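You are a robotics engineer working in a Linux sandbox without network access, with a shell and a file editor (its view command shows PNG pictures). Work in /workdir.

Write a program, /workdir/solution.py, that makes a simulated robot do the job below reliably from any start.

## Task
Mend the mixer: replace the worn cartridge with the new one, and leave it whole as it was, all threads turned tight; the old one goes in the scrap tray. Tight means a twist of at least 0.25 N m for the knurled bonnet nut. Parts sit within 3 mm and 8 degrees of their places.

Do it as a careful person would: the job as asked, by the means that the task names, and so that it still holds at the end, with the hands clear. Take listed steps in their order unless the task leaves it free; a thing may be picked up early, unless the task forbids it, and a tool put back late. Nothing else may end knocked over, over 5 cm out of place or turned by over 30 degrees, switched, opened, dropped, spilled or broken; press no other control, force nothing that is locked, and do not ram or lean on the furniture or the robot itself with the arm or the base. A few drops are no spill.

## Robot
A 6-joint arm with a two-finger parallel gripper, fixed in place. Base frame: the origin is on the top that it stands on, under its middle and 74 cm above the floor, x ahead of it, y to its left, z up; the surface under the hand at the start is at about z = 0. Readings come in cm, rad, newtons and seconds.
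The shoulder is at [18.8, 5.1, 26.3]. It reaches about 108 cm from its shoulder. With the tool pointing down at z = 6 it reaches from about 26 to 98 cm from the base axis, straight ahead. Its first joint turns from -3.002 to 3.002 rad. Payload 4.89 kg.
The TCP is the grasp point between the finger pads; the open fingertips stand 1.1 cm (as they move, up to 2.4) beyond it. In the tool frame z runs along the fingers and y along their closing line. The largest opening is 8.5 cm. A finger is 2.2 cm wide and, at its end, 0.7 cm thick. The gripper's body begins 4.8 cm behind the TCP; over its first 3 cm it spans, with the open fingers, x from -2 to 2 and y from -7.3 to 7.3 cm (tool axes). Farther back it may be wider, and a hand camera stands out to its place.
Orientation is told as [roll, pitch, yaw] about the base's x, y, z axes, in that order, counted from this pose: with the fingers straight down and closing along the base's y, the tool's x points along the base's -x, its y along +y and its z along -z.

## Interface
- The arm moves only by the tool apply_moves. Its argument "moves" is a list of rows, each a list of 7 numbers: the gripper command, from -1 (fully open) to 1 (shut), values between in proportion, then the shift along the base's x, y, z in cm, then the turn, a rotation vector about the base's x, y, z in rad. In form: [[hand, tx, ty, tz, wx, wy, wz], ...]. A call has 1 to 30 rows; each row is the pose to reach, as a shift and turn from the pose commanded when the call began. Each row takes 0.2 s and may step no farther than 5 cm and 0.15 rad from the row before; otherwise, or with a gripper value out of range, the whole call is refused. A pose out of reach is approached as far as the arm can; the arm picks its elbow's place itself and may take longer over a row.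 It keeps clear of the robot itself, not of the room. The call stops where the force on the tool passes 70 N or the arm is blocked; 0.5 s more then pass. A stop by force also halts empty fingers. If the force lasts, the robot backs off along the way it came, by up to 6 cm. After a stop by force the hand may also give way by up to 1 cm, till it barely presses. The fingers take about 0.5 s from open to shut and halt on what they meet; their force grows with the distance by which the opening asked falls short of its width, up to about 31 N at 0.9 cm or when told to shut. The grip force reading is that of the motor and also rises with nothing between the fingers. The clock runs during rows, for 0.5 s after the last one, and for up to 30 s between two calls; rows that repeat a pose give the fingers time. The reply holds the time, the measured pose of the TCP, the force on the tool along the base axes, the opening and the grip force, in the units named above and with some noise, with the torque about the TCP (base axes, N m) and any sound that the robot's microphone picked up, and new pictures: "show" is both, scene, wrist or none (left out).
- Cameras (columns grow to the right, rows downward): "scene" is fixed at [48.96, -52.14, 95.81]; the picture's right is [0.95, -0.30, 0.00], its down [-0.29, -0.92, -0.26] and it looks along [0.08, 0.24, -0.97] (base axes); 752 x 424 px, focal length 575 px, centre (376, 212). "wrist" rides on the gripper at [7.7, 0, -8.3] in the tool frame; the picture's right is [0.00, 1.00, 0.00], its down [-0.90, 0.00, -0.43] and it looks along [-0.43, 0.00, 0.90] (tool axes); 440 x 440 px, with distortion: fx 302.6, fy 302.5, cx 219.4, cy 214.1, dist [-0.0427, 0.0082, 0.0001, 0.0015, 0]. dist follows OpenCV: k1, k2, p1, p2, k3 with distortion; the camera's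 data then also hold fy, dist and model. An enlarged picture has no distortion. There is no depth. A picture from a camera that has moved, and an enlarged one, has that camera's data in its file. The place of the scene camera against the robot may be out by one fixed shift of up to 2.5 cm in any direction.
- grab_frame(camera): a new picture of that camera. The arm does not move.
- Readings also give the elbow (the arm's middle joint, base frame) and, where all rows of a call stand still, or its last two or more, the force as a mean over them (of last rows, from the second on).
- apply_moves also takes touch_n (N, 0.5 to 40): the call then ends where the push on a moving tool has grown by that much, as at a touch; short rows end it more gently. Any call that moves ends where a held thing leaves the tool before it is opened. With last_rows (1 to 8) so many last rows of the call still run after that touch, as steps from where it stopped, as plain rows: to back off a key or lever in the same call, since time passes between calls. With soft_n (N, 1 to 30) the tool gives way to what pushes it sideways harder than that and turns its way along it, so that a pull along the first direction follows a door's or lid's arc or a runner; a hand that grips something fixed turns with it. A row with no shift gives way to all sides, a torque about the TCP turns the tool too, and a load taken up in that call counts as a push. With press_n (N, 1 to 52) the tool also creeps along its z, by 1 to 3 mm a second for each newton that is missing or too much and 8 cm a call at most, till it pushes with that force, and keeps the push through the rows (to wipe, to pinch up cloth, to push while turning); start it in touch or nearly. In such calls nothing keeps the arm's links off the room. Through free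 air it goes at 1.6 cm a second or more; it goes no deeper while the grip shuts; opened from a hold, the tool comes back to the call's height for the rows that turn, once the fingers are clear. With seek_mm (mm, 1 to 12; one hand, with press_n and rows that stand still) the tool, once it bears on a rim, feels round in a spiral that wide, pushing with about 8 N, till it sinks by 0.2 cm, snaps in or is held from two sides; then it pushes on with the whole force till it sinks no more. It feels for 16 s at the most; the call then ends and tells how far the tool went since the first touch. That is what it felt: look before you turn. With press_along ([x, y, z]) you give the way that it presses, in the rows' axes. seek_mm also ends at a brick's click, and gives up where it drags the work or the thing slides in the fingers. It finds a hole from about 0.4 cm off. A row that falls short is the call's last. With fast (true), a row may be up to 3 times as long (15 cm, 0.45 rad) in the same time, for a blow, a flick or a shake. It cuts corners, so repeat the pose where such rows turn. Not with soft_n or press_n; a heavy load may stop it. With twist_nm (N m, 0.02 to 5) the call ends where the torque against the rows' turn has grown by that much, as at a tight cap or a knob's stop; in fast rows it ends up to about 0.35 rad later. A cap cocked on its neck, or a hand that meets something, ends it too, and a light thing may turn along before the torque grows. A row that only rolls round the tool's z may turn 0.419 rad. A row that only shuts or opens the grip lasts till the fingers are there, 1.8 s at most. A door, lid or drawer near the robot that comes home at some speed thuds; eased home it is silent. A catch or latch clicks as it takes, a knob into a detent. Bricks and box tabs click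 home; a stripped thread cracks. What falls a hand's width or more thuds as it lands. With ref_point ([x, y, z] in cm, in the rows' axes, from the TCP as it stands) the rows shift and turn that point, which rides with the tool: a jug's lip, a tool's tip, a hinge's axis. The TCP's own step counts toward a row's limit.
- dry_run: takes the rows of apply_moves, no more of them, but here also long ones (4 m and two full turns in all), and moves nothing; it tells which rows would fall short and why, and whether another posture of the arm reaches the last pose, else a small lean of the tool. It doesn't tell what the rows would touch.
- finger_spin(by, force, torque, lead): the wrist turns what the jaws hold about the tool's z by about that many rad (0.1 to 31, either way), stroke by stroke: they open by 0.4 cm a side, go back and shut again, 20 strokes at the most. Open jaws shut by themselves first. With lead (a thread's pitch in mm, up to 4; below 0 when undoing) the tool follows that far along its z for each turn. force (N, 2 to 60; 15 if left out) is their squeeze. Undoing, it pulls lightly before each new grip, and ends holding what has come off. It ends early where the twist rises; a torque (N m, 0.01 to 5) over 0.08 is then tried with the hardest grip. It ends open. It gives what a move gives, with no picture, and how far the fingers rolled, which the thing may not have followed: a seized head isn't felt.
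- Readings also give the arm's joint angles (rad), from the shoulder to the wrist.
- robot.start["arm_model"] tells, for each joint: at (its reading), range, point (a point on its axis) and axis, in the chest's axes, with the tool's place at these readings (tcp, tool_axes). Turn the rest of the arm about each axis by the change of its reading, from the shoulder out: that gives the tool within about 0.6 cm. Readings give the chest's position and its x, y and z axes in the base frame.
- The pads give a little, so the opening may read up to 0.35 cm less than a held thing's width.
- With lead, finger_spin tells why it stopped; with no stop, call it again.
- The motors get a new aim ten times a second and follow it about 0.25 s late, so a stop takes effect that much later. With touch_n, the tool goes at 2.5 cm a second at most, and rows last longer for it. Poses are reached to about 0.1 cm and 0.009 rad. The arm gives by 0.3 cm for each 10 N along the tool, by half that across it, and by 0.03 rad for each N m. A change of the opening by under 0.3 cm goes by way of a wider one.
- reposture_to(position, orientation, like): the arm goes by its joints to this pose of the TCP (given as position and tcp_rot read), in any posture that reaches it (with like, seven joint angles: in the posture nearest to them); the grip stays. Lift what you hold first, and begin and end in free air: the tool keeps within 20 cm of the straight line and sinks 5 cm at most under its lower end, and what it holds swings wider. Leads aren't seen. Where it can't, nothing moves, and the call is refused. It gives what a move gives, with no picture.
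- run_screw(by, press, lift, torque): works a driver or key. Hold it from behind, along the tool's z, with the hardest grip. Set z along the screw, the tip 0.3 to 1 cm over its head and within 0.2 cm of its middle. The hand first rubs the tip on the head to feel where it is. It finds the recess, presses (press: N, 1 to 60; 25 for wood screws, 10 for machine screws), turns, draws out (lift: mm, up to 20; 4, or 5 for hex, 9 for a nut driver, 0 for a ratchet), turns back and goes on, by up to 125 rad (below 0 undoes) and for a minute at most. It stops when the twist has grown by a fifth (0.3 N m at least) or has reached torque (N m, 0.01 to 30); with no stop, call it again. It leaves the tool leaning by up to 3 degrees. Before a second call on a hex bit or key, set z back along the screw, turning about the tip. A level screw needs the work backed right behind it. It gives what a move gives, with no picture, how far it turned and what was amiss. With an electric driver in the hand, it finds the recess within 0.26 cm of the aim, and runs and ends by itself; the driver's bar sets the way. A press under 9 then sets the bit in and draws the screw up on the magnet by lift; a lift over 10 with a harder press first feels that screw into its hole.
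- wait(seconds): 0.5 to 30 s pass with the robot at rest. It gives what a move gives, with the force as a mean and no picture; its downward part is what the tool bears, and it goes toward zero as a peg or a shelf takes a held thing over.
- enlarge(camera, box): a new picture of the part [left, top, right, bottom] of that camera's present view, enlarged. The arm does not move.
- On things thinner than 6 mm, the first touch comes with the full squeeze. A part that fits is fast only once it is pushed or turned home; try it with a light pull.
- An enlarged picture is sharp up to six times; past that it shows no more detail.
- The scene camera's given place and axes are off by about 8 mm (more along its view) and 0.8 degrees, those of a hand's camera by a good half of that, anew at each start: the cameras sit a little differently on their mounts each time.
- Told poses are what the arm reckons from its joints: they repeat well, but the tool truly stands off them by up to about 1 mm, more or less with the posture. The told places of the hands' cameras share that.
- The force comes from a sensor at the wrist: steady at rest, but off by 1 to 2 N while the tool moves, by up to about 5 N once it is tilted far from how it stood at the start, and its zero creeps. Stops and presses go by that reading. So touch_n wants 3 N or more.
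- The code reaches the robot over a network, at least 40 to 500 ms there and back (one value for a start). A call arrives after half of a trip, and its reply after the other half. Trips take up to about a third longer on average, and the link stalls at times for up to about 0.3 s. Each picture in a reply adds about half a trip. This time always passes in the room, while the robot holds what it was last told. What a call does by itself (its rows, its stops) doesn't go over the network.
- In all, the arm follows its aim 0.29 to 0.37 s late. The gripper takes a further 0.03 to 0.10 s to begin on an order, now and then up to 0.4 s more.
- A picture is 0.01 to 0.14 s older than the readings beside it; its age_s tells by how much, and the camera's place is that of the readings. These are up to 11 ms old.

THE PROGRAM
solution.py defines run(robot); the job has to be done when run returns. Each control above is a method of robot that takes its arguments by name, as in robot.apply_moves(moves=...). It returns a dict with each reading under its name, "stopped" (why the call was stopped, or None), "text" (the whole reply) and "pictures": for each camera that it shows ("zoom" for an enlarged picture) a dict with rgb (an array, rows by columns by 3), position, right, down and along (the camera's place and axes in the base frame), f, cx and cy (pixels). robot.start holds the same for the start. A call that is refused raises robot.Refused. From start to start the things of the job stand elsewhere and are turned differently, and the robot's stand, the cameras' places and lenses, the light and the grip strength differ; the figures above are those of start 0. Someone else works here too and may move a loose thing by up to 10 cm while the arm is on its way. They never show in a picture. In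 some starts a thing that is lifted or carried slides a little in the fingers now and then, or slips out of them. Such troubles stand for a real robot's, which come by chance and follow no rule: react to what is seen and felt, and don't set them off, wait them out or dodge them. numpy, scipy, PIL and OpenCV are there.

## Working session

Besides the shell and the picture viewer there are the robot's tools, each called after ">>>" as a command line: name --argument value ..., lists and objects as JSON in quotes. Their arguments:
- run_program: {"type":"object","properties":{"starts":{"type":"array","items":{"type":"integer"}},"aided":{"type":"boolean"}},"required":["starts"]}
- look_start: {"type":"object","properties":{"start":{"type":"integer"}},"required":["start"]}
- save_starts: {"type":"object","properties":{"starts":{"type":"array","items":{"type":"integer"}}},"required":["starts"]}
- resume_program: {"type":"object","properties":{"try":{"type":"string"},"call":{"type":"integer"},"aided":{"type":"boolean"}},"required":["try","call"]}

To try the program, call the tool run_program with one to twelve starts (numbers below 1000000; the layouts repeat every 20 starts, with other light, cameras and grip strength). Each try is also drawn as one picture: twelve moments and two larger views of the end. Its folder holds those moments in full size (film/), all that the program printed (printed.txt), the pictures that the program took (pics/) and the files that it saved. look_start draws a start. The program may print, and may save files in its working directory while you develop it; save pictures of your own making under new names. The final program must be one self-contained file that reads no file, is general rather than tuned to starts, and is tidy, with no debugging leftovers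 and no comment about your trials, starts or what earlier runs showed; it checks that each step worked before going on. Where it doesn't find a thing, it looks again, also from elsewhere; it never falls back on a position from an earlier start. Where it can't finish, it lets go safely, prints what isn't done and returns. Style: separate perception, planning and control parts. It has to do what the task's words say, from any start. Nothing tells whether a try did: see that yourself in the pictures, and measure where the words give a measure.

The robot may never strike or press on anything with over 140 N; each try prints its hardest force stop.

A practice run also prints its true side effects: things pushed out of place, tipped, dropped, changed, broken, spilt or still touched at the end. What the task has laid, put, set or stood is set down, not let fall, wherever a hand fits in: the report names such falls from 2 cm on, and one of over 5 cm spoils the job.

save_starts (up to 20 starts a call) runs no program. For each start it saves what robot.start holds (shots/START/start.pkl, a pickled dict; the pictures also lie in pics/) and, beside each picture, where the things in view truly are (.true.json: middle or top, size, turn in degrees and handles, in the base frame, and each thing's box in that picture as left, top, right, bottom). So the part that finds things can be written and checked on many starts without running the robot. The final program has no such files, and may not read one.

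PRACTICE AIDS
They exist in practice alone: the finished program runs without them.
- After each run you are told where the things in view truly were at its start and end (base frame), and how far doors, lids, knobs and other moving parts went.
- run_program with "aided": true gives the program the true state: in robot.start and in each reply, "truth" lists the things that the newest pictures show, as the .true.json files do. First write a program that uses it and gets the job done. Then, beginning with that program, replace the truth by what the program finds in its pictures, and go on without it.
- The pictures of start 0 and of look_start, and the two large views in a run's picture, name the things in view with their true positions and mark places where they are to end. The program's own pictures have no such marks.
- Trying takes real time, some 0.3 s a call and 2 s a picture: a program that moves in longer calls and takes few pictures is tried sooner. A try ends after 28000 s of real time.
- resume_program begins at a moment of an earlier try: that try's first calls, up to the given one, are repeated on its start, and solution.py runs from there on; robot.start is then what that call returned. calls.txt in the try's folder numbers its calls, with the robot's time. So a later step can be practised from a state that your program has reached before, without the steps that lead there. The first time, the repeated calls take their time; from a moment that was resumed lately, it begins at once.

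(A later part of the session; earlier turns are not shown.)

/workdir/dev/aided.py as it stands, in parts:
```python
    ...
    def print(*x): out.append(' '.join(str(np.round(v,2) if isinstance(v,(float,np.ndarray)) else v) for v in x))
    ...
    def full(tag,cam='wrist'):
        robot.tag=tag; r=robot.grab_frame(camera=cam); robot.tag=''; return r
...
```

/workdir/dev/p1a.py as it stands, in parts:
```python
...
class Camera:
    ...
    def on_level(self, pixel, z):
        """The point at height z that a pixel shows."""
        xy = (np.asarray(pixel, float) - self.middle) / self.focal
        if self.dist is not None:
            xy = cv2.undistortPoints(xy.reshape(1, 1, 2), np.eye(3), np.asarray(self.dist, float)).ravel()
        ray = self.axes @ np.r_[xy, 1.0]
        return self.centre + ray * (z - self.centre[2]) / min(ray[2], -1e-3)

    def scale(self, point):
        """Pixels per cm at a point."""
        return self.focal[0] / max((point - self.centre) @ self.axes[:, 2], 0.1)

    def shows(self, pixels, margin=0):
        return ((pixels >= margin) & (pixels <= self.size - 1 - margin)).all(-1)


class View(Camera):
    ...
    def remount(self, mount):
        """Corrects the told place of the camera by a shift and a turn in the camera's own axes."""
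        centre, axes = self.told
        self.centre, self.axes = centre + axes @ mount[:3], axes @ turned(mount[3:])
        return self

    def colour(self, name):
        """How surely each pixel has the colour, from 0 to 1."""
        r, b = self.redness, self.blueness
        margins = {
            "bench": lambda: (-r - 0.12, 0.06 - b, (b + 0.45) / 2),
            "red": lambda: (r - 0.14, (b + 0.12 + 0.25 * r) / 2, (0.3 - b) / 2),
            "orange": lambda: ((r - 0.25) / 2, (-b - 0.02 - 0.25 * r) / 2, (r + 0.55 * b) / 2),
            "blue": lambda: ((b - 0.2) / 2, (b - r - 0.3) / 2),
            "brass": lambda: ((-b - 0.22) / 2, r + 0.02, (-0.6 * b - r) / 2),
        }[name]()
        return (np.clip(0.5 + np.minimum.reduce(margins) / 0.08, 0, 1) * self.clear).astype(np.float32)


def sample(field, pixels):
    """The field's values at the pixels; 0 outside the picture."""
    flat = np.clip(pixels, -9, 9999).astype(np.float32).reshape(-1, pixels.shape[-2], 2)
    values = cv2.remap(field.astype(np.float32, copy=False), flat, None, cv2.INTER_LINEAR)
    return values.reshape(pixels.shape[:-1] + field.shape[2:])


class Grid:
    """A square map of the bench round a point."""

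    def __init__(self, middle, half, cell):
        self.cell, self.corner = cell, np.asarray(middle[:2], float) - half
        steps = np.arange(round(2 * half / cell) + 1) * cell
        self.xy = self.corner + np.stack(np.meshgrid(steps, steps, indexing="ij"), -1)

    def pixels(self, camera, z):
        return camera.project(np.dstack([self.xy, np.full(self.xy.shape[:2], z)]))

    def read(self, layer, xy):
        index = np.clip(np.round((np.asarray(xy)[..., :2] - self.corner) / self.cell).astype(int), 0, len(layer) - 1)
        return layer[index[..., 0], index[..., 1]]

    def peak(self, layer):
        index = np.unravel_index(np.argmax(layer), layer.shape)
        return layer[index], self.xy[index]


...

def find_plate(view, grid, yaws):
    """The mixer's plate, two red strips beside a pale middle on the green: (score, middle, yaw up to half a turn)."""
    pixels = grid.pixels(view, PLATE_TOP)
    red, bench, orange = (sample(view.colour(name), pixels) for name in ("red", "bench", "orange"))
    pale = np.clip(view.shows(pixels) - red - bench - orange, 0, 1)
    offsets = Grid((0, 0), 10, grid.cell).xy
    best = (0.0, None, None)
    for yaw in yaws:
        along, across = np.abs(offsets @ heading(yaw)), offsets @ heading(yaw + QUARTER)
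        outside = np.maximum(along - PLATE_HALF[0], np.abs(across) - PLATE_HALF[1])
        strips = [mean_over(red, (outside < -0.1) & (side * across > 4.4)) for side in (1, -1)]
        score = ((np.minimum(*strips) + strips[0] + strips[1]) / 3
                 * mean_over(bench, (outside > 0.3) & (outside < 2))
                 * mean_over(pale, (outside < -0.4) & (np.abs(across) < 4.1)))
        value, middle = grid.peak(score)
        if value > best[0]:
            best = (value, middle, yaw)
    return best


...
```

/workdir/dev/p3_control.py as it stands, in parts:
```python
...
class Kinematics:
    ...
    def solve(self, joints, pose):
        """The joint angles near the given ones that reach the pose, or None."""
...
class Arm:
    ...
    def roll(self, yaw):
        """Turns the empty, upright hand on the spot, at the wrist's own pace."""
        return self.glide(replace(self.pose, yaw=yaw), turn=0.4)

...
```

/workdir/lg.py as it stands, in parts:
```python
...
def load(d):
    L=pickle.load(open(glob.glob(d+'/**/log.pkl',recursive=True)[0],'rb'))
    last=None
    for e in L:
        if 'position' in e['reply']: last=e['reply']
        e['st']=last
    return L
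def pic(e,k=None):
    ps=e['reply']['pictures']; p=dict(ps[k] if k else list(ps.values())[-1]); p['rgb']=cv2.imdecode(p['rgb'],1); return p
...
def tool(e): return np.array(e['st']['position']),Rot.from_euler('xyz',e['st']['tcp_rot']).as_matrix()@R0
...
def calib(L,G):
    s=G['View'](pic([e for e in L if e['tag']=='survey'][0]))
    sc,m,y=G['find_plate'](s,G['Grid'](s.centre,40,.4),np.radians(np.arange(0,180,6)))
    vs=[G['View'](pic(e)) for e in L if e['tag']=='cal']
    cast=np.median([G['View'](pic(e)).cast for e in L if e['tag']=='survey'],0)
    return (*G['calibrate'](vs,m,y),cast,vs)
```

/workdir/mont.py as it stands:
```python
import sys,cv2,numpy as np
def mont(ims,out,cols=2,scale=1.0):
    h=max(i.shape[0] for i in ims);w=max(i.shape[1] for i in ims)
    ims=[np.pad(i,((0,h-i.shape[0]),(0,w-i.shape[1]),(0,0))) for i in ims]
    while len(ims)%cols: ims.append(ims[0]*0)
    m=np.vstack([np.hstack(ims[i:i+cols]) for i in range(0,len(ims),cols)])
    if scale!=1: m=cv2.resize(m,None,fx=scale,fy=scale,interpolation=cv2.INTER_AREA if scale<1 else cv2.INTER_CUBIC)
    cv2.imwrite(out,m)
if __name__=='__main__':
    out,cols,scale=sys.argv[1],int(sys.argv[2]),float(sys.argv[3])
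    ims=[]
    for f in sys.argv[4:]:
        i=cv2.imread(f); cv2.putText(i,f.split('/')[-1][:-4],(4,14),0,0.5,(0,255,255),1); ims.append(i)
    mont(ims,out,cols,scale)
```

View /workdir/v/a.png

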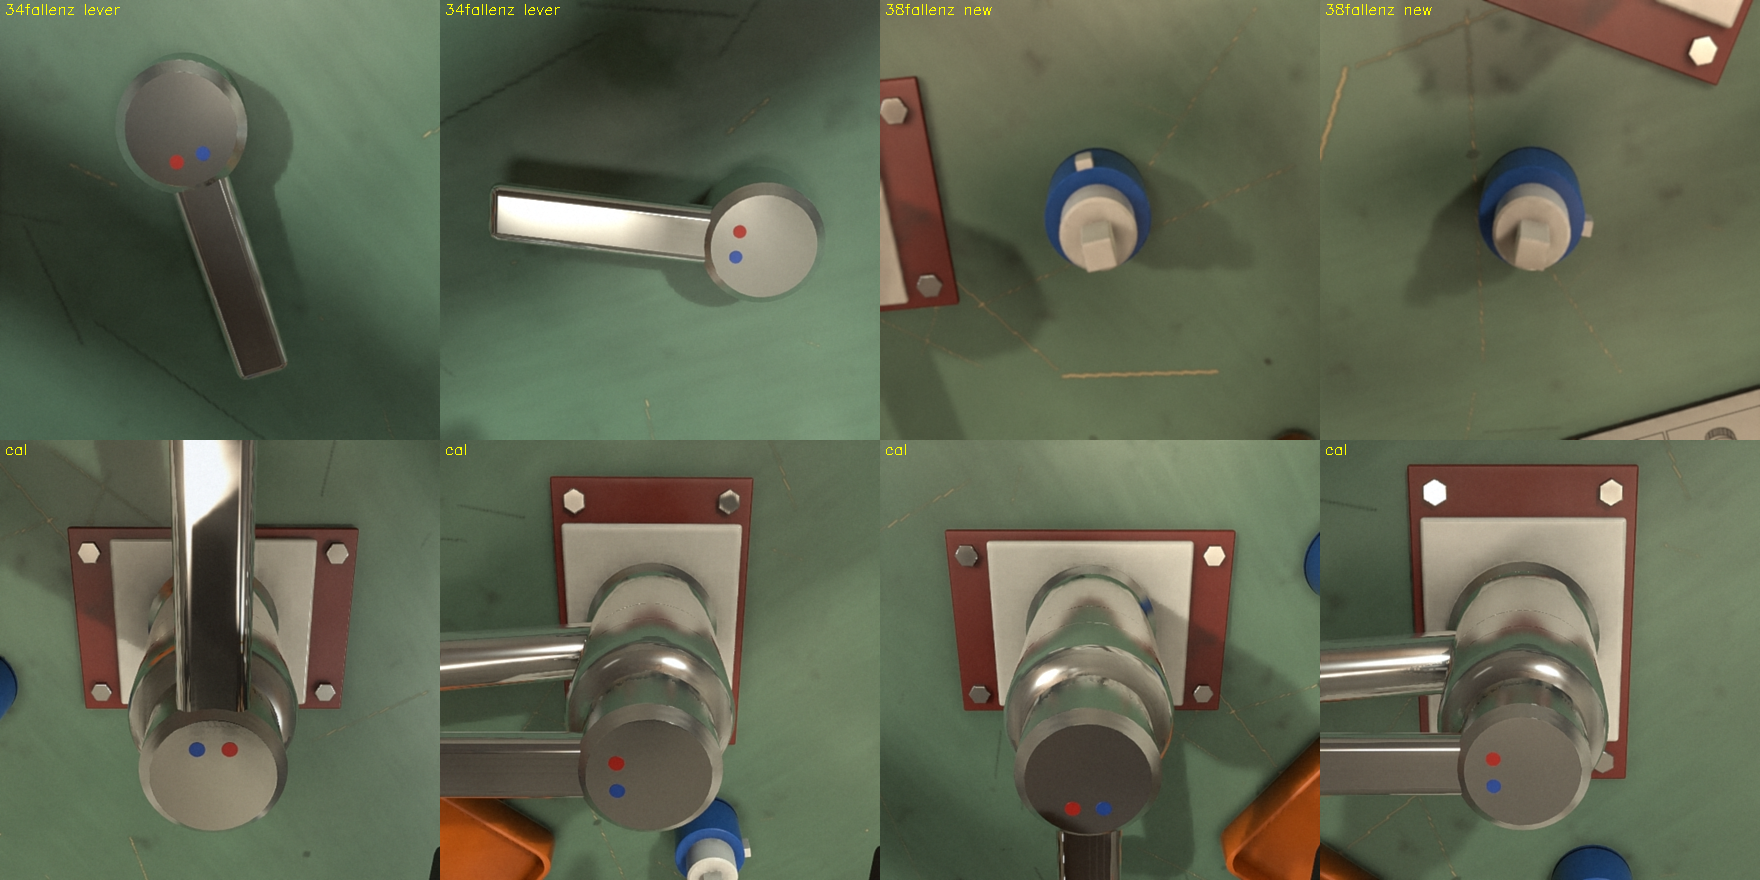

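```bash
cd /workdir && mkdir -p src && cat > src/a_head.py <<'E'
"""Replace the cartridge of a mixer tap.

The lever, the dome and the bonnet nut come off and are laid on free spots of the bench, the worn
cartridge goes in the scrap tray, the new one goes in with its lug in the slot, and the tap is built
up again. Lengths are in cm, angles in rad and forces in N, all in the robot's base frame.
"""
import itertools
import math
from dataclasses import dataclass, replace

import cv2
import numpy as np
from scipy import ndimage, optimize, spatial
from scipy.spatial.transform import Rotation

TURN = 2 * math.pi
QUARTER = math.pi / 2
AHEAD, LEFT, UP = np.eye(3)


class Trouble(Exception):
    """A step cannot be done."""


class Setback(Exception):
    """A step went wrong and can be tried again."""


# ======================================================================================
# Geometry
# ======================================================================================

def wrap(angle):
    return (angle + math.pi) % TURN - math.pi


def heading(yaw):
    return np.array([math.cos(yaw), math.sin(yaw)])


def at(xy, z):
    return np.array([xy[0], xy[1], z], float)


def apart(a, b):
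    """The distance between two points as seen from above."""
    return math.hypot(a[0] - b[0], a[1] - b[1])


def unit(vectors):
    return vectors / np.maximum(np.linalg.norm(vectors, axis=-1, keepdims=True), 1e-9)


def turned(rotvec):
    return cv2.Rodrigues(np.asarray(rotvec, float))[0]


def spread(low, high, spacing):
    """Evenly spaced values between two bounds, half a step off each."""
    count = max(1, round(abs(high - low) / spacing))
    return low + (high - low) * (np.arange(count) + 0.5) / count


@dataclass(frozen=True, eq=False)
class Place:
    """A frame: its origin, and its axes as columns."""
    origin: np.ndarray
    axes: np.ndarray

    @staticmethod
    def upright(origin, yaw=0.0):
        return Place(np.asarray(origin, float), turned(yaw * UP))

    def __call__(self, points):
        return self.origin + np.asarray(points) @ self.axes.T

    def __matmul__(self, inner):
        return Place(self(inner.origin), self.axes @ inner.axes)

    @property
    def inverse(self):
        return Place(-self.origin @ self.axes, self.axes.T)

    @property
    def yaw(self):
        return math.atan2(self.axes[1, 0], self.axes[0, 0])

    @property
    def slant(self):
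        """How far its z axis is from pointing up."""
        return math.acos(np.clip(self.axes[2, 2], -1, 1))

    def shifted(self, shift):
        return Place(self.origin + shift, self.axes)

    def swung(self, rotvec, pivot):
        turn = turned(rotvec)
        return Place(pivot + turn @ (self.origin - pivot), turn @ self.axes)


FINGERS_DOWN = np.diag([-1.0, 1.0, -1.0])
FULL_OPENING = 8.5
PAD_HALF = 1.1


def fingertips(opening):
    """How far the fingertips stand beyond the TCP; they swing forward as they shut."""
    return math.sqrt(5.7 ** 2 - (opening / 2 - 0.6) ** 2) - 3.28


@dataclass(frozen=True, eq=False)
class Pose:
    """A pose of the hand. At yaw 0 its camera looks toward +x; a positive tilt raises the camera's side.

    The yaw is not wrapped: it also tells how the wrist is wound.
    """
    point: np.ndarray
    yaw: float
    tilt: float = 0.0
    lean: float = 0.0

    @staticmethod
    def of(place):
        axes = place.axes @ FINGERS_DOWN
        return Pose(place.origin, math.atan2(axes[1, 0], axes[0, 0]),
                    -math.asin(np.clip(axes[2, 0], -1, 1)), math.atan2(axes[2, 1], axes[2, 2]))

    @property
    def angles(self):
        return np.array([self.yaw, self.tilt, self.lean])

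    @property
    def axes(self):
        return turned(self.yaw * UP) @ turned(self.tilt * LEFT) @ turned(self.lean * AHEAD) @ FINGERS_DOWN

    @property
    def place(self):
        return Place(self.point, self.axes)

    def at_height(self, z):
        return replace(self, point=at(self.point, z))

    def raised(self, dz):
        return replace(self, point=self.point + dz * UP)

    def backed(self, distance):
        return replace(self, point=self.point - distance * self.axes[:, 2])

    def wound_near(self, yaw):
        return replace(self, yaw=yaw + wrap(self.yaw - yaw))

    def toward(self, other, share):
        return Pose(self.point + share * (other.point - self.point),
                    *(self.angles + share * (other.angles - self.angles)))
E
cat > src/b_parts.py <<'E'


# ======================================================================================
# The mixer and its parts
# ======================================================================================

SPACING = 0.2


class Lathe:
    """A solid of revolution. Its profile of (radius, height) runs out along the foot and up the outside."""

    def __init__(self, colour, profile):
        self.colour = colour
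        corners = np.array(profile, float)
        sides = np.roll(corners, -1, 0) - corners
        sharp = (unit(sides) * unit(np.roll(sides, 1, 0))).sum(1) < 0.85
        self.creases = np.vstack([self._round(corner, SPACING) for corner in corners[sharp] if corner[0] > 0])
        self.tangents = unit(np.cross(UP, self.creases))
        self.bands = np.array([[*(corner + share * side), *unit(side[::-1] * [1, -1])]
                               for corner, side in zip(corners, sides) if corner[0] + side[0] / 2 > 0
                               for share in spread(0, 1, SPACING / np.linalg.norm(side))])
        rounds = [self._round(band[:2], 5 * SPACING) for band in self.bands]
        self.skin = np.vstack(rounds)
        self.normals = np.vstack([points * [1, 1, 0] * band[2] / band[0] + band[3] * UP
                                  for points, band in zip(rounds, self.bands)])
        section = np.zeros((800, 800), np.uint8)
        cv2.fillPoly(section, [np.round(corners * 100 + [0, 50]).astype(np.int32)], 1)
        self.section = cv2.erode(section, np.ones((5, 5))).astype(bool)

    @staticmethod
    def _round(corner, spacing):
        return np.array([at(corner[0] * heading(a), corner[1]) for a in spread(0, TURN, spacing / corner[0])])

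    def contains(self, points):
        row, column = points[..., 2] * 100 + 50.5, np.hypot(points[..., 0], points[..., 1]) * 100 + 0.5
        return self.section[np.clip(row, 0, 799).astype(int), np.clip(column, 0, 799).astype(int)]

    def edges(self, eye):
        """Points and tangents of the creases, and of the lines where the surface turns away from the eye."""
        radius, z, out, up = self.bands[self.bands[:, 2] > 0.1].T
        cosine = (radius - up * (eye[2] - z) / out) / max(math.hypot(eye[0], eye[1]), 1e-6)
        points, tangents = [self.creases], [self.tangents]
        for side in (1, -1):
            angle = math.atan2(eye[1], eye[0]) + side * np.arccos(np.clip(cosine, -1, 1))
            radial = np.stack([np.cos(angle), np.sin(angle)], -1)
            points.append(np.c_[radial * radius[:, None], z][np.abs(cosine) < 1])
            normals = np.c_[radial * out[:, None], up][np.abs(cosine) < 1]
            tangents.append(unit(np.cross(normals, eye - points[-1])))
        return np.vstack(points), np.vstack(tangents)


class Block:
    """A box between two corners."""

    def __init__(self, colour, low, high):
        self.colour, self.low, self.high = colour, np.array(low), np.array(high)
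        creases, skin = [], []
        for axis, direction in enumerate(np.eye(3)):
            along = [spread(a, b, SPACING) if k == axis else (a, b) for k, (a, b) in enumerate(zip(low, high))]
            creases += [(point, direction) for point in itertools.product(*along)]
            across = [(a, b) if k == axis else spread(a, b, 2.2 * SPACING) for k, (a, b) in enumerate(zip(low, high))]
            skin += [(point, direction if point[axis] == high[axis] else -direction)
                     for point in itertools.product(*across)]
        self.creases, self.tangents = np.swapaxes(creases, 0, 1)
        self.skin, self.normals = np.swapaxes(skin, 0, 1)

    def contains(self, points):
        return ((points > self.low + 0.02) & (points < self.high - 0.02)).all(-1)

    def edges(self, _eye):
        return self.creases, self.tangents


class Part:
    """A part in its own frame: the origin in the middle of its foot, z along the mixer's axis, x toward the spout.

    It is held `grip` above its foot, where it is `width` wide, and its foot is at `seat` in the whole mixer.
    """

    def __init__(self, name, solids, seat, grip, width, keyed, lying):
        self.name, self.solids, self.seat, self.grip, self.width, self.keyed = name, solids, seat, grip, width, keyed
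        self.lying = [turned(QUARTER * AHEAD) @ turned(math.radians(roll) * UP) for roll in lying]
        self.hull = np.vstack([solid.creases for solid in solids])
        self.height = self.hull[:, 2].max()
        self.middle = (self.hull.min(0) + self.hull.max(0)) / 2
        self.radius = np.linalg.norm(self.hull - self.middle, axis=1).max()

    def _in_sight(self, points, eye):
        rays = points[:, None] + unit(eye - points)[:, None] * np.geomspace(0.06, 6, 24)[:, None]
        return ~np.any([solid.contains(rays).any(1) for solid in self.solids], 0)

    def edges(self, eye):
        """The edges that show from a point: points and tangents."""
        points, tangents = (np.vstack(column) for column in zip(*(solid.edges(eye) for solid in self.solids)))
        seen = self._in_sight(points, eye)
        return points[seen], tangents[seen]

    def patches(self, eye, up):
        """The surface points that show from a point, by colour. Chrome that mirrors the bench is left out."""
        for solid in self.solids:
            sight = unit(eye - solid.skin)
            facing = (sight * solid.normals).sum(1)
            seen = facing > 0.25
            if solid.colour == "chrome":
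                seen &= (2 * facing[:, None] * solid.normals - sight) @ up > 0.3
            yield solid.colour, solid.skin[seen][self._in_sight(solid.skin[seen], eye)]

    def resting(self, axes, xy, floor=0.0):
        """Its place when it rests on a level, turned so, with its middle over a point."""
        return Place(at(xy[:2] - (axes @ self.middle)[:2], floor - (self.hull @ axes[2]).min()), axes)

    def attitudes(self):
        """The ways in which it can rest, each as its axes at all yaws."""
        yaws = np.arange(0, TURN, 0.6 / self.radius)
        flat = [np.eye(3)] + [turned(math.pi * AHEAD)] * int(self.height < self.width)
        return ([[turned(yaw * UP) @ axes for yaw in (yaws if self.keyed else [0.0])] for axes in flat]
                + [[turned(yaw * UP) @ axes for yaw in yaws] for axes in self.lying])


def cartridge(name, body, top, grip, width):
    solids = [Lathe(body, [(0, 0), (1.75, 0), (1.75, 3.2), (0, 3.2)]),
              Lathe(top, [(0, 3.2), (1.2, 3.2), (1.2, 4.7), (0, 4.7)]),
              Block(top, (-0.45, -0.45, 4.7), (0.45, 0.45, 6.5)),
              Block(top, (1.73, -0.25, 2.4), (2.05, 0.25, 3.0))]
    return Part(name, solids, seat=6.8, grip=grip, width=width, keyed=True, lying=range(-45, 226, 45))


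LEVER = Part("lever", [Lathe("chrome", [(0, 0), (1.9, 0), (1.9, 2.25), (1.65, 2.5), (0, 2.5)]),
                       Block("chrome", (1.6, -0.75, 1.7), (8.4, 0.75, 2.3))],
             seat=11.5, grip=2.55, width=3.8, keyed=True, lying=(-8, 188))
DOME = Part("dome", [Lathe("chrome", [(2.35, 0), (2.55, 0), (2.55, 1.5), (2.45, 1.9), (2.2, 2.2), (1.8, 2.4),
                                      (1.25, 2.45), (1.25, 2.3), (2.0, 2.1), (2.35, 1.6)])],
            seat=8.8, grip=2.35, width=5.1, keyed=False, lying=(0,))
NUT = Part("nut", [Lathe("brass", [(2.05, 0), (2.3, 0), (2.3, 1.5), (1.25, 1.5), (1.25, 1.2), (2.05, 1.2)])],
           seat=8.9, grip=2.35, width=4.6, keyed=False, lying=(0,))
WORN = cartridge("worn cartridge", "rust", "rust", grip=5.8, width=2.4)
NEW = cartridge("new cartridge", "blue", "white", grip=7.3, width=0.9)

DOTS = np.array([[0.8, -0.4, 2.53], [0.8, 0.4, 2.53]])      # the red and the blue one, on the lever
PLATE_HALF, PLATE_TOP = (4.2, 6.2), 0.3                     # along and across the spout
TRAY_HALF, TRAY_FLOOR, TRAY_TOP = (5.5, 4.5), 0.4, 2.5
BENCH_HUE = np.array([-0.24, -0.12])                        # log(R/G) and log(B/G) under white light
E
cat > src/c_percept.py <<'E'


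# ======================================================================================
# Perception
# ======================================================================================

def sample(field, pixels):
    """The field's values at the pixels; 0 outside the picture."""
    flat = np.clip(pixels, -9, 9999).astype(np.float32).reshape(-1, pixels.shape[-2], 2)
    values = cv2.remap(field.astype(np.float32, copy=False), flat, None, cv2.INTER_LINEAR)
    return values.reshape(pixels.shape[:-1] + field.shape[2:])


class View:
    """A picture with its camera. Its colours are balanced so that the bench has its own green."""

    def __init__(self, picture, cast=None):
        self.told = Place(np.array(picture["position"], float),
                          np.array([picture["right"], picture["down"], picture["along"]], float).T)
        self.camera = self.told
        self.focal = np.array([picture["f"], picture.get("fy", picture["f"])])
        self.middle = np.array([picture["cx"], picture["cy"]]) - 0.5
        self.dist = picture.get("dist")
        self.size = np.array(picture["rgb"].shape[1::-1])
        self.rgb = cv2.GaussianBlur(picture["rgb"].astype(np.float32), (0, 0), 0.8)
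        self.log = np.log(self.rgb + 6)
        hue = self.log[..., ::2] - self.log[..., 1:2]
        if cast is None:
            greenish = (hue @ [1.2, 0.8] < -0.2) & (hue.max(-1) < 0.1) & (self.rgb[..., 1] > 45)
            cast = np.median(hue[greenish], 0) - BENCH_HUE if greenish.mean() > 0.02 else np.zeros(2)
        self.cast = cast
        self.redness, self.blueness = np.moveaxis(hue - cast.astype(np.float32), -1, 0)
        self.clear = np.ones(self.redness.shape, np.uint8)
        self._colours, self._edges = {}, None

    def remount(self, mount):
        """Corrects the told place of the camera by a shift and a turn in the camera's own axes."""
        self.camera = self.told @ Place(mount[:3], turned(mount[3:]))
        return self

    def hide_fingers(self, hand, opening):
        """Marks the pixels that the fingers cover."""
        tip, gap = fingertips(opening) + 0.1, opening / 2 - 0.02
        pad = [(x, gap + y, tip - z) for x in (-1.25, 1.25) for y, z in ((0, 0), (0.9, 0), (2, 4), (0, 4))]
        link = [(x, y, z) for x in (-1.6, 1.6)
                for y, z in ((gap + 0.5, tip - 1.6), (gap + 1.8, tip - 1.6), (8, -5), (0, -6), (gap, tip - 4))]
        for piece, side in itertools.product((pad, link), (1, -1)):
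            corners = self.project(hand(np.array(piece) * [1, side, 1]))
            cv2.fillConvexPoly(self.clear, cv2.convexHull(np.round(corners).astype(np.int32)), 0)
        return self

    def project(self, points):
        local = self.camera.inverse(points)
        xy = local[..., :2] / np.maximum(local[..., 2:], 0.1)
        if self.dist is not None:
            k1, k2, p1, p2, _ = self.dist
            x, y = np.clip(xy[..., 0], -1.2, 1.2), np.clip(xy[..., 1], -1.2, 1.2)
            r2 = x * x + y * y
            xy = xy * (1 + k1 * r2 + k2 * r2 * r2)[..., None] + np.stack(
                [2 * p1 * x * y + p2 * (r2 + 2 * x * x), p1 * (r2 + 2 * y * y) + 2 * p2 * x * y], -1)
        return self.middle + self.focal * xy

    def on_level(self, pixel, z):
        """The point at height z that a pixel shows."""
        xy = (np.asarray(pixel, float) - self.middle) / self.focal
        if self.dist is not None:
            xy = cv2.undistortPoints(xy.reshape(1, 1, 2), np.eye(3), np.asarray(self.dist, float)).ravel()
        ray = self.camera.axes @ np.r_[xy, 1.0]
        return self.camera.origin + ray * (z - self.camera.origin[2]) / min(ray[2], -1e-3)

    def scale(self, point):
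        """Pixels per cm at a point."""
        return self.focal[0] / max(self.camera.inverse(point)[2], 0.1)

    def across(self, points, tangents):
        """The directions in the picture across lines through the points."""
        return unit(self.project(points + 0.01 * tangents) - self.project(points))[:, ::-1] * [1, -1]

    def colour(self, name):
        """How surely each pixel has the colour, from 0 to 1."""
        if name not in self._colours:
            r, b = self.redness, self.blueness
            margins = {
                "bench": (-r - 0.12, r + 0.8, 0.06 - b, (b + 0.45) / 2),
                "red": (r - 0.14, (b + 0.12 + 0.25 * r) / 2, (0.3 - b) / 2),
                "orange": ((r - 0.25) / 2, (-b - 0.02 - 0.25 * r) / 2, (r + 0.55 * b) / 2),
                "blue": ((b - 0.2) / 2, (b - r - 0.3) / 2),
                "brass": ((-b - 0.22) / 2, r + 0.02, (-0.6 * b - r) / 2),
                "white": (r + 0.12, 0.3 - r, (0.2 - b) / 2, (b + 0.35) / 2),
                "chrome": (r + 0.12, 0.45 - r, (0.3 - b) / 2, (b + 0.4) / 2),
                "rust": (r + 0.02, 0.7 - r, (-b - 0.05) / 2),
            }[name]
            sure = np.clip(0.5 + np.minimum.reduce(margins) / 0.08, 0, 1)
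            self._colours[name] = (sure * self.clear).astype(np.float32)
        return self._colours[name]

    @property
    def edges(self):
        if self._edges is None:
            self._edges = Edges(self)
        return self._edges


class Edges:
    """The edges of a picture, to a fraction of a pixel and with their directions."""

    BINS = 12

    def __init__(self, view):
        tone = np.sqrt(cv2.GaussianBlur(view.rgb, (0, 0), 0.7) + 4)
        slope = cv2.Sobel(tone, -1, 1, 0) + 1j * cv2.Sobel(tone, -1, 0, 1)
        doubled = (slope * slope).sum(-1)
        strength, angle = np.sqrt(np.abs(doubled)), np.angle(doubled) / 2
        pixels = np.stack(np.meshgrid(np.arange(view.size[0]), np.arange(view.size[1])), -1)
        normals = np.stack([np.cos(angle), np.sin(angle)], -1)
        before, after = sample(strength, pixels - normals), sample(strength, pixels + normals)
        floor = np.maximum(3 * np.median(strength), 1.25 * cv2.GaussianBlur(strength, (0, 0), 3))
        ridge = (strength > before) & (strength >= after) & (strength > floor) & (view.clear > 0)
        offset = (after - before)[ridge] / (2 * (2 * strength - before - after)[ridge])
        self.pixels = pixels[ridge] + normals[ridge] * offset[:, None]
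        self.angles = angle[ridge]
        self.distance = np.array([
            cv2.distanceTransform((~ridge | (np.abs(np.sin(angle - k * math.pi / self.BINS)) > 0.3)).astype(np.uint8),
                                  cv2.DIST_L2, 3) for k in range(self.BINS)])
        self.tree = spatial.cKDTree(self._key(self.pixels, self.angles))

    @staticmethod
    def _key(pixels, angles):
        return np.c_[pixels, 6 * np.cos(2 * angles), 6 * np.sin(2 * angles)]

    def gaps(self, pixels, normals):
        """How far the nearest edge of about the same direction is from each pixel."""
        bins = np.round(np.arctan2(normals[:, 1], normals[:, 0]) * self.BINS / math.pi).astype(int) % self.BINS
        index = np.clip(pixels + 0.5, 0, np.array(self.distance.shape[:0:-1]) - 1).astype(np.int32)
        return self.distance[bins, index[..., 1], index[..., 0]] + np.abs(pixels - index).max(-1)

    def nearest(self, pixels, normals, reach):
        """The nearest edge point of about the same direction for each pixel, and whether it is within reach."""
        if not len(self.pixels):
            return pixels, np.zeros(len(pixels), bool)
        angles = np.arctan2(normals[:, 1], normals[:, 0])
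        index = self.tree.query(self._key(pixels, angles))[1]
        way = self.pixels[index] - pixels
        near = (np.abs((way * normals).sum(1)) < reach) & (np.linalg.norm(way, axis=1) < reach + 2)
        return self.pixels[index], near & (np.abs(np.sin(self.angles[index] - angles)) < 0.35)


class Grid:
    """A square map of the bench round a point."""

    def __init__(self, middle, half, cell):
        count = round(half / cell)
        self.cell, self.corner = cell, np.asarray(middle[:2], float) - count * cell
        steps = np.arange(2 * count + 1) * cell
        self.xy = self.corner + np.stack(np.meshgrid(steps, steps, indexing="ij"), -1)

    def pixels(self, view, z):
        return view.project(np.dstack([self.xy, np.full(self.xy.shape[:2], z)]))

    def index(self, points):
        index = np.round((np.asarray(points)[..., :2] - self.corner) / self.cell).astype(int)
        return tuple(np.moveaxis(np.clip(index, 0, len(self.xy) - 1), -1, 0))

    def distance(self, point):
        return np.linalg.norm(self.xy - point[:2], axis=-1)

    def peak(self, layer):
        index = np.unravel_index(np.argmax(layer), layer.shape)
        return layer[index], self.xy[index]


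def mean_over(layer, stencil):
    return cv2.filter2D(layer, -1, (stencil / stencil.sum()).astype(np.float32), borderType=cv2.BORDER_CONSTANT)


@dataclass(frozen=True)
class Sighting:
    """A part's place, with the shares of its edges and of its surface that the pictures bear out there."""
    place: Place
    edges: float
    colour: float
    length: float

    @property
    def merit(self):
        return self.length * (self.edges - 0.3 - 0.5 * (1 - self.colour))


def outline(part, place, view):
    """The part's edge points that the view shows: in the part's frame, as pixels, and their normals."""
    points, tangents = part.edges(place.inverse(view.camera.origin))
    placed = place(points)
    return points, view.project(placed), view.across(placed, tangents @ place.axes.T)


def colour_match(part, place, view, shifts):
    """For each shift in pixels, how many of the part's surface points have their colour, and how many are seen."""
    right, seen = np.zeros(len(shifts)), np.zeros(len(shifts))
    for colour, points in part.patches(place.inverse(view.camera.origin), place.axes[2]):
        if len(points):
            pixels = view.project(place(points)) + shifts[:, None]
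            right += sample(view.colour(colour), pixels).sum(1)
            seen += sample(view.clear, pixels).sum(1)
    return right, seen


def appraise(part, place, views):
    """How well the views bear out that the part is at the place."""
    found = expected = right = seen = 0.0
    for view in views:
        _, pixels, normals = outline(part, place, view)
        shown = sample(view.clear, pixels) > 0.9
        found += view.edges.nearest(pixels, normals, max(1.3, 0.05 * view.scale(place.origin)))[1][shown].sum()
        expected += shown.sum()
        right, seen = np.add((right, seen), np.ravel(colour_match(part, place, view, np.zeros((1, 2)))))
    return Sighting(place, found / max(expected, 20), right / max(seen, 5), expected * SPACING)


def slide(part, place, views, shifts, tolerance):
    """The shift that lays the part best on the views: (merit, place)."""
    merit, middle = np.zeros(len(shifts)), place(part.middle)
    for view in views:
        _, pixels, normals = outline(part, place, view)
        moves = (view.project(middle + shifts) - view.project(middle)).astype(np.float32)
        gaps = view.edges.gaps(pixels[::2].astype(np.float32) + moves[:, None], normals[::2])
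        right, seen = colour_match(part, place, view, moves)
        near = np.clip(1.2 - gaps / (tolerance * view.scale(middle)), 0, 1).mean(1)
        merit += len(pixels) * (near - 0.5 + 0.5 * right / max(seen.max(), 5))
    return merit.max(), place.shifted(shifts[merit.argmax()])


def refine(part, place, views, freedom, frame=np.eye(3)):
    """Draws the part's edges onto those of the views.

    `freedom` tells how far the place may well be out: along the three axes of the frame, and about them.
    """
    moved = np.zeros(6)
    stiffness = np.diag(0.04 / np.array(freedom) ** 2)
    for reach in (0.3, 0.25, 0.2, 0.15, 0.12, 0.09, 0.07, 0.05, 0.05):
        pivot = place(part.middle)
        lhs, rhs = stiffness.copy(), -stiffness @ moved
        for view in views:
            points, pixels, normals = outline(part, place, view)
            scale = view.scale(pivot)
            within = max(1.5, reach * scale)
            targets, near = view.edges.nearest(pixels, normals, within)
            misses = ((targets - pixels) * normals).sum(1)
            placed = place(points)
            slopes = np.stack([((view.project(placed + 0.01 * axis) - pixels) * normals).sum(1) / 0.01
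                               for axis in frame.T], -1)
            jacobian = np.c_[slopes, np.cross((placed - pivot) @ frame, slopes)] / scale
            weights = near * (1 - (misses / within) ** 2) ** 2 * sample(view.clear, pixels)
            lhs += jacobian.T @ (jacobian * weights[:, None])
            rhs += jacobian.T @ (weights * misses) / scale
        step = np.linalg.solve(lhs, rhs)
        moved += step
        place = place.swung(frame @ step[3:], pivot).shifted(frame @ step[:3])
    return appraise(part, place, views)


def find_resting(part, views, near, radius):
    """The best sighting of the part at rest on the bench, in any attitude, with its middle near a point."""
    shifts = Grid((0, 0), radius, 0.25).xy.reshape(-1, 2) @ np.eye(2, 3)
    sightings = []
    for attitude in part.attitudes():
        tries = [slide(part, part.resting(axes, near), views, shifts, 0.3) for axes in attitude]
        for _, place in sorted(tries, key=lambda entry: -entry[0])[:2 if attitude[0][2, 2] < 0.5 else 6]:
            sightings.append(refine(part, place, views, (2, 2, 0.2, 0.05, 0.05, 0.5)))
    find_resting.dbg = sightings  #DEV
    return max(sightings, key=lambda sighting: sighting.merit)
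E
python - <<'E'
s=open('/workdir/dev/p1a.py').read()
a=s.index('def find_plate')
open('/workdir/src/d_mixer.py','w').write('\n\n'+s[a:])
E
cat > src/d_mixer.py <<'E'


def find_plate(view, grid, yaws):
    """The mixer's plate, two red strips beside a pale middle on the green: (score, middle, yaw up to half a turn)."""
    pixels = grid.pixels(view, PLATE_TOP)
    red, bench, orange = (sample(view.colour(name), pixels) for name in ("red", "bench", "orange"))
    pale = np.clip(sample(view.clear, pixels) - red - bench - orange, 0, 1)
    offsets = Grid((0, 0), 10, grid.cell).xy
    best = (0.0, None, None)
    for yaw in yaws:
        along, across = np.abs(offsets @ heading(yaw)), offsets @ heading(yaw + QUARTER)
        outside = np.maximum(along - PLATE_HALF[0], np.abs(across) - PLATE_HALF[1])
        strips = [mean_over(red, (outside < -0.1) & (side * across > 4.4)) for side in (1, -1)]
        score = ((np.minimum(*strips) + strips[0] + strips[1]) / 3
                 * mean_over(bench, (outside > 0.3) & (outside < 2))
                 * mean_over(pale, (outside < -0.4) & (np.abs(across) < 4.1)))
        value, middle = grid.peak(score)
        if value > best[0]:
            best = (value, middle, yaw)
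    return best


def steepest_fall(field, pixels, normals, reach):
    """Where the field falls most steeply along each normal, near each pixel: (pixels, falls)."""
    steps = np.arange(-reach - 2, reach + 2.1, 0.5)
    values = sample(field, pixels[:, None] + normals[:, None] * steps[:, None])
    fall = -ndimage.gaussian_filter1d(values, 2.0, axis=1, order=1, mode="nearest")
    rows, k = np.arange(len(pixels)), fall[:, 4:-4].argmax(1) + 4
    before, peak, after = fall[rows, k - 1], fall[rows, k], fall[rows, k + 1]
    shift = steps[k] + 0.5 * np.clip((after - before) / (2 * (2 * peak - before - after) + 1e-9), -1, 1)
    return pixels + normals * shift[:, None], peak


def plate_outline(view, middle, yaw):
    """Points of the plate's outline in its own frame, with where the picture has them and their normals."""
    eye = Place.upright(at(middle, 0), yaw).inverse(view.camera.origin)
    points, tangents = [], []
    for axis, side in itertools.product((0, 1), (1, -1)):
        for along in np.arange(-PLATE_HALF[1 - axis] + 0.3, PLATE_HALF[1 - axis] - 0.2, 0.2):
            if axis == 1 or abs(along) > 4.5:
                point = np.array([along, along, PLATE_TOP / (2 if side * eye[axis] > PLATE_HALF[axis] else 1)])
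                point[axis] = side * PLATE_HALF[axis]
                points.append(point)
                tangents.append(side * np.cross(np.eye(3)[axis], UP))
    points, tangents = np.array(points), np.array(tangents)
    guess = np.r_[middle, 0.0, yaw]
    for reach in (0.45, 0.15):
        place = Place.upright(guess[:3], guess[3])
        normals = view.across(place(points), tangents @ place.axes.T)
        pixels, fall = steepest_fall(view.redness, view.project(place(points)), normals, reach * view.scale(guess[:3]))
        good = ((fall > 0.01) & (sample(view.colour("red"), pixels - 5 * normals) > 0.5)
                & (sample(view.colour("bench"), pixels + 6 * normals) > 0.5))
        if good.sum() < 40:
            return None
        found = points[good], pixels[good], normals[good]
        guess = optimize.least_squares(lambda p, edge: outline_misses(view, Place.upright(p[:3], p[3]), *edge),
                                       guess, args=(found,), loss="soft_l1", f_scale=0.5).x
    return found


def outline_misses(view, place, points, pixels, normals):
    return ((view.project(place(points)) - pixels) * normals).sum(1)


def find_dots(view, near, radius):
    """The pixels of the lever's red and blue dot, if they are within the radius of a point at their height."""
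    spots = []
    for name, channel in (("red", 0), ("blue", 2)):
        count, labels, stats, middles = cv2.connectedComponentsWithStats((view.colour(name) > 0.5).astype(np.uint8))
        tint = view.rgb[..., channel] - view.rgb[..., 1] * math.exp(view.cast[channel // 2])
        spots.append([])
        for k in range(1, count):
            point = view.on_level(middles[k], near[2])
            compact = stats[k, 4] > 0.5 * max(stats[k, 2:4]) ** 2
            if compact and apart(point, near) < radius and 0.03 < stats[k, 4] / view.scale(point) ** 2 < 0.3:
                weight = np.clip(tint / max(np.median(tint[labels == k]), 1) - 0.3, 1e-3, 0.5)
                weight *= cv2.dilate((labels == k).astype(np.uint8), np.ones((5, 5)))
                spots[-1].append(np.array(ndimage.center_of_mass(weight))[::-1])

    def mismatch(pair):
        return abs(apart(*(view.on_level(pixel, near[2]) for pixel in pair)) - apart(*DOTS))

    best = min(itertools.product(*spots), key=mismatch, default=None)
    return np.array(best) if best is not None and mismatch(best) < 0.15 else None


def calibrate(views, middle, yaw):
    """Fits the mixer's place and the hand camera's mounting error to views from all round the whole mixer."""
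    on_top = DOTS + LEVER.seat * UP
    dots = [find_dots(view, at(middle, on_top[0, 2]), 3.5) for view in views]
    sides = [(view.on_level(pair[1], 0) - view.on_level(pair[0], 0))[:2] @ heading(yaw + QUARTER)
             for view, pair in zip(views, dots) if pair is not None]
    if len(sides) < 4:
        return None
    yaw += 0.0 if np.median(sides) > 0 else math.pi
    outlines = []
    for view in views:
        score, spot, turn = find_plate(view, Grid(middle, 12, 0.2), yaw + np.radians(np.arange(-8, 9, 2)))
        outlines.append(plate_outline(view, spot, turn) if score > 0.1 else None)
    if sum(edge is not None for edge in outlines) < 4:
        return None

    def misses(p):
        place, result = Place.upright(at(p, 0), p[2]), [p[3:6] / 2, p[6:9] / 0.05]
        for view, pair, edge in zip(views, dots, outlines):
            view.remount(p[3:9])
            if pair is not None:
                result.append(3 * (view.project(place(on_top)) - pair).ravel())
            if edge is not None:
                result.append(0.5 * outline_misses(view, place, *edge))
        return np.concatenate(result)

    fit = optimize.least_squares(misses, np.r_[middle, yaw, np.zeros(6)], loss="soft_l1", x_scale="jac")
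    if np.median(np.abs(fit.fun)) > 0.6:
        return None
    return Place.upright(at(fit.x, 0), fit.x[2]), fit.x[3:]
E
cat > ds.py <<'E'
# dataset helpers on the aided recordings
import glob,pickle,os,time
from lg import *
G={}
def src(*names):
    exec(compile(''.join(open(f).read() for f in sorted(glob.glob('src/[%s]_*.py'%names[0]))),'src','exec'),G)
    return G
def runs():
    out=[]
    for d in sorted(glob.glob('runs/01[01]*')):
        L=load(d); c='v/cal_%s.pkl'%os.path.basename(d)
        if not os.path.exists(c):
            V=G['View']; s=V(pic([e for e in L if e['tag']=='survey'][0]))
            sc,m,y=G['find_plate'](s,G['Grid'](s.camera.origin,40,.4),np.radians(np.arange(0,180,6)))
            cast=np.median([V(pic(e)).cast for e in L if e['tag']=='survey'],0)
            r=G['calibrate']([V(pic(e)) for e in L if e['tag']=='cal'],m,y)
            pickle.dump((r[0].origin,r[0].yaw,r[1],cast),open(c,'wb'))
        out.append((d[-2:],L,*pickle.load(open(c,'rb'))))
    return out
def hand(e): return G['Place'](*tool(e))
def view(e,mount,cast=None): return G['View'](pic(e),cast).remount(mount).hide_fingers(hand(e),e['st']['width'])
def draw(v,part=None,place=None,label='',S=1,edges=False):
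    im=np.clip((v.rgb[:,:,::-1]/255)**.7*255,0,255).astype(np.uint8).copy(); im[v.clear==0]=im[v.clear==0]//2+np.uint8([40,0,40])
    im=cv2.resize(im,None,fx=S,fy=S,interpolation=cv2.INTER_CUBIC)
    if edges:
        for p in v.edges.pixels:
            q=np.clip(((p+.5)*S).astype(int),0,len(im)-1); im[q[1],q[0]]=(255,255,0)
    if part is not None:
        _,px,n=G['outline'](part,place,v); ok=v.edges.nearest(px,n,max(1.3,.05*v.scale(place.origin)))[1]
        for p,o in zip(px,ok): cv2.circle(im,tuple(int(x) for x in ((p+.5)*S-.5)*16),16,(0,255,0) if o else (0,0,255),-1,cv2.LINE_AA,4)
    cv2.putText(im,label,(4,14),0,.5,(0,255,255),1); return im
E
cat > t.py <<'E'
from ds import *
globals().update(src('a-d'))
R=runs()
for r in R: print(r[0],r[2].round(2),round(math.degrees(r[3]),1),r[4].round(3),r[5].round(2))
n,L,M,psi,mount,cast=[r for r in R if r[0]=='24'][0]
P=dict(lever=LEVER,dome=DOME,nut=NUT,worn=WORN,new=NEW)
ims=[]
for e in L:
    t=e['tag'].split()
    if t and t[0] in('top','fitted') and e['tag'] not in('fitted lever','fitted nut','fitted dome') or t[-1:]==['grip'] and t[1]!='worn':
        v=view(e,mount,cast); p=P[t[1]]
        ims.append(draw(v,p,Place.upright(at(M,p.seat),psi),e['tag'],1,True))
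mont(ims,'v/a.png',4,1.0)
E
time python t.py
```

```text
20 [ 55.1  -31.19   0.  ] -79.9 [ 0.013  0.041  0.095 -0.002  0.008  0.   ] [ 0.04 -0.08]
26 [ 47.98 -24.21   0.  ] -80.3 [ 1.190e-01 -5.300e-02  1.008e+00 -3.000e-03 -1.000e-03 -2.000e-03] [ 0.04 -0.04]
32 [ 47.95 -24.22   0.  ] -79.7 [-0.162 -0.163  0.092  0.008 -0.002  0.001] [ 0.21 -0.22]
21 [ 26.79 -51.04   0.  ] -125.0 [ 0.309  0.239  0.436 -0.005 -0.005  0.004] [ 0.15 -0.16]
22 [ 44.45 -13.63   0.  ] -80.2 [-0.211 -0.364 -0.885 -0.001 -0.003  0.005] [ 0.1  -0.15]
23 [ 26.83 -36.05   0.  ] -124.9 [ 0.248 -0.598  0.07  -0.001  0.008  0.003] [ 0.04 -0.07]
24 [ 44.37 -27.76   0.  ] -80.2 [ 0.12  -0.184  0.255 -0.011  0.01   0.004] [ 0.08 -0.12]
25 [ 47.9  -10.06   0.  ] -79.6 [-0.27   0.037  0.393 -0.001  0.006 -0.001] [ 0.05 -0.1 ]
27 [ 55.02 -24.21   0.  ] -80.0 [ 0.071 -0.66   0.197  0.001 -0.002  0.008] [ 0.08 -0.15]
28 [ 40.9  -10.01   0.  ] -79.9 [-0.308  0.119  0.53   0.001 -0.012 -0.002] [ 0.07 -0.12]
29 [ 40.83 -10.     0.  ] -79.8 [-0.031  0.319 -0.307 -0.004 -0.002 -0.004] [ 0.15 -0.17]
30 [ 54.96 -17.1    0.  ] -79.9 [-0.233 -0.251  0.039 -0.006  0.005  0.   ] [ 0.05 -0.09]
34 [ 47.95 -31.22   0.  ] -79.9 [ 0.363  0.083  0.675  0.008 -0.007 -0.007] [ 0.04 -0.09]
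37 [ 40.85 -24.18   0.  ] -79.9 [-0.254 -0.332  0.193  0.001  0.001 -0.006] [ 0.02 -0.1 ]
38 [ 55.04 -17.13   0.  ] -79.9 [-0.16   0.26  -0.218  0.006  0.015 -0.   ] [ 0.13 -0.15]
real	0m27.985s
user	0m24.376s
sys	0m3.810s
```

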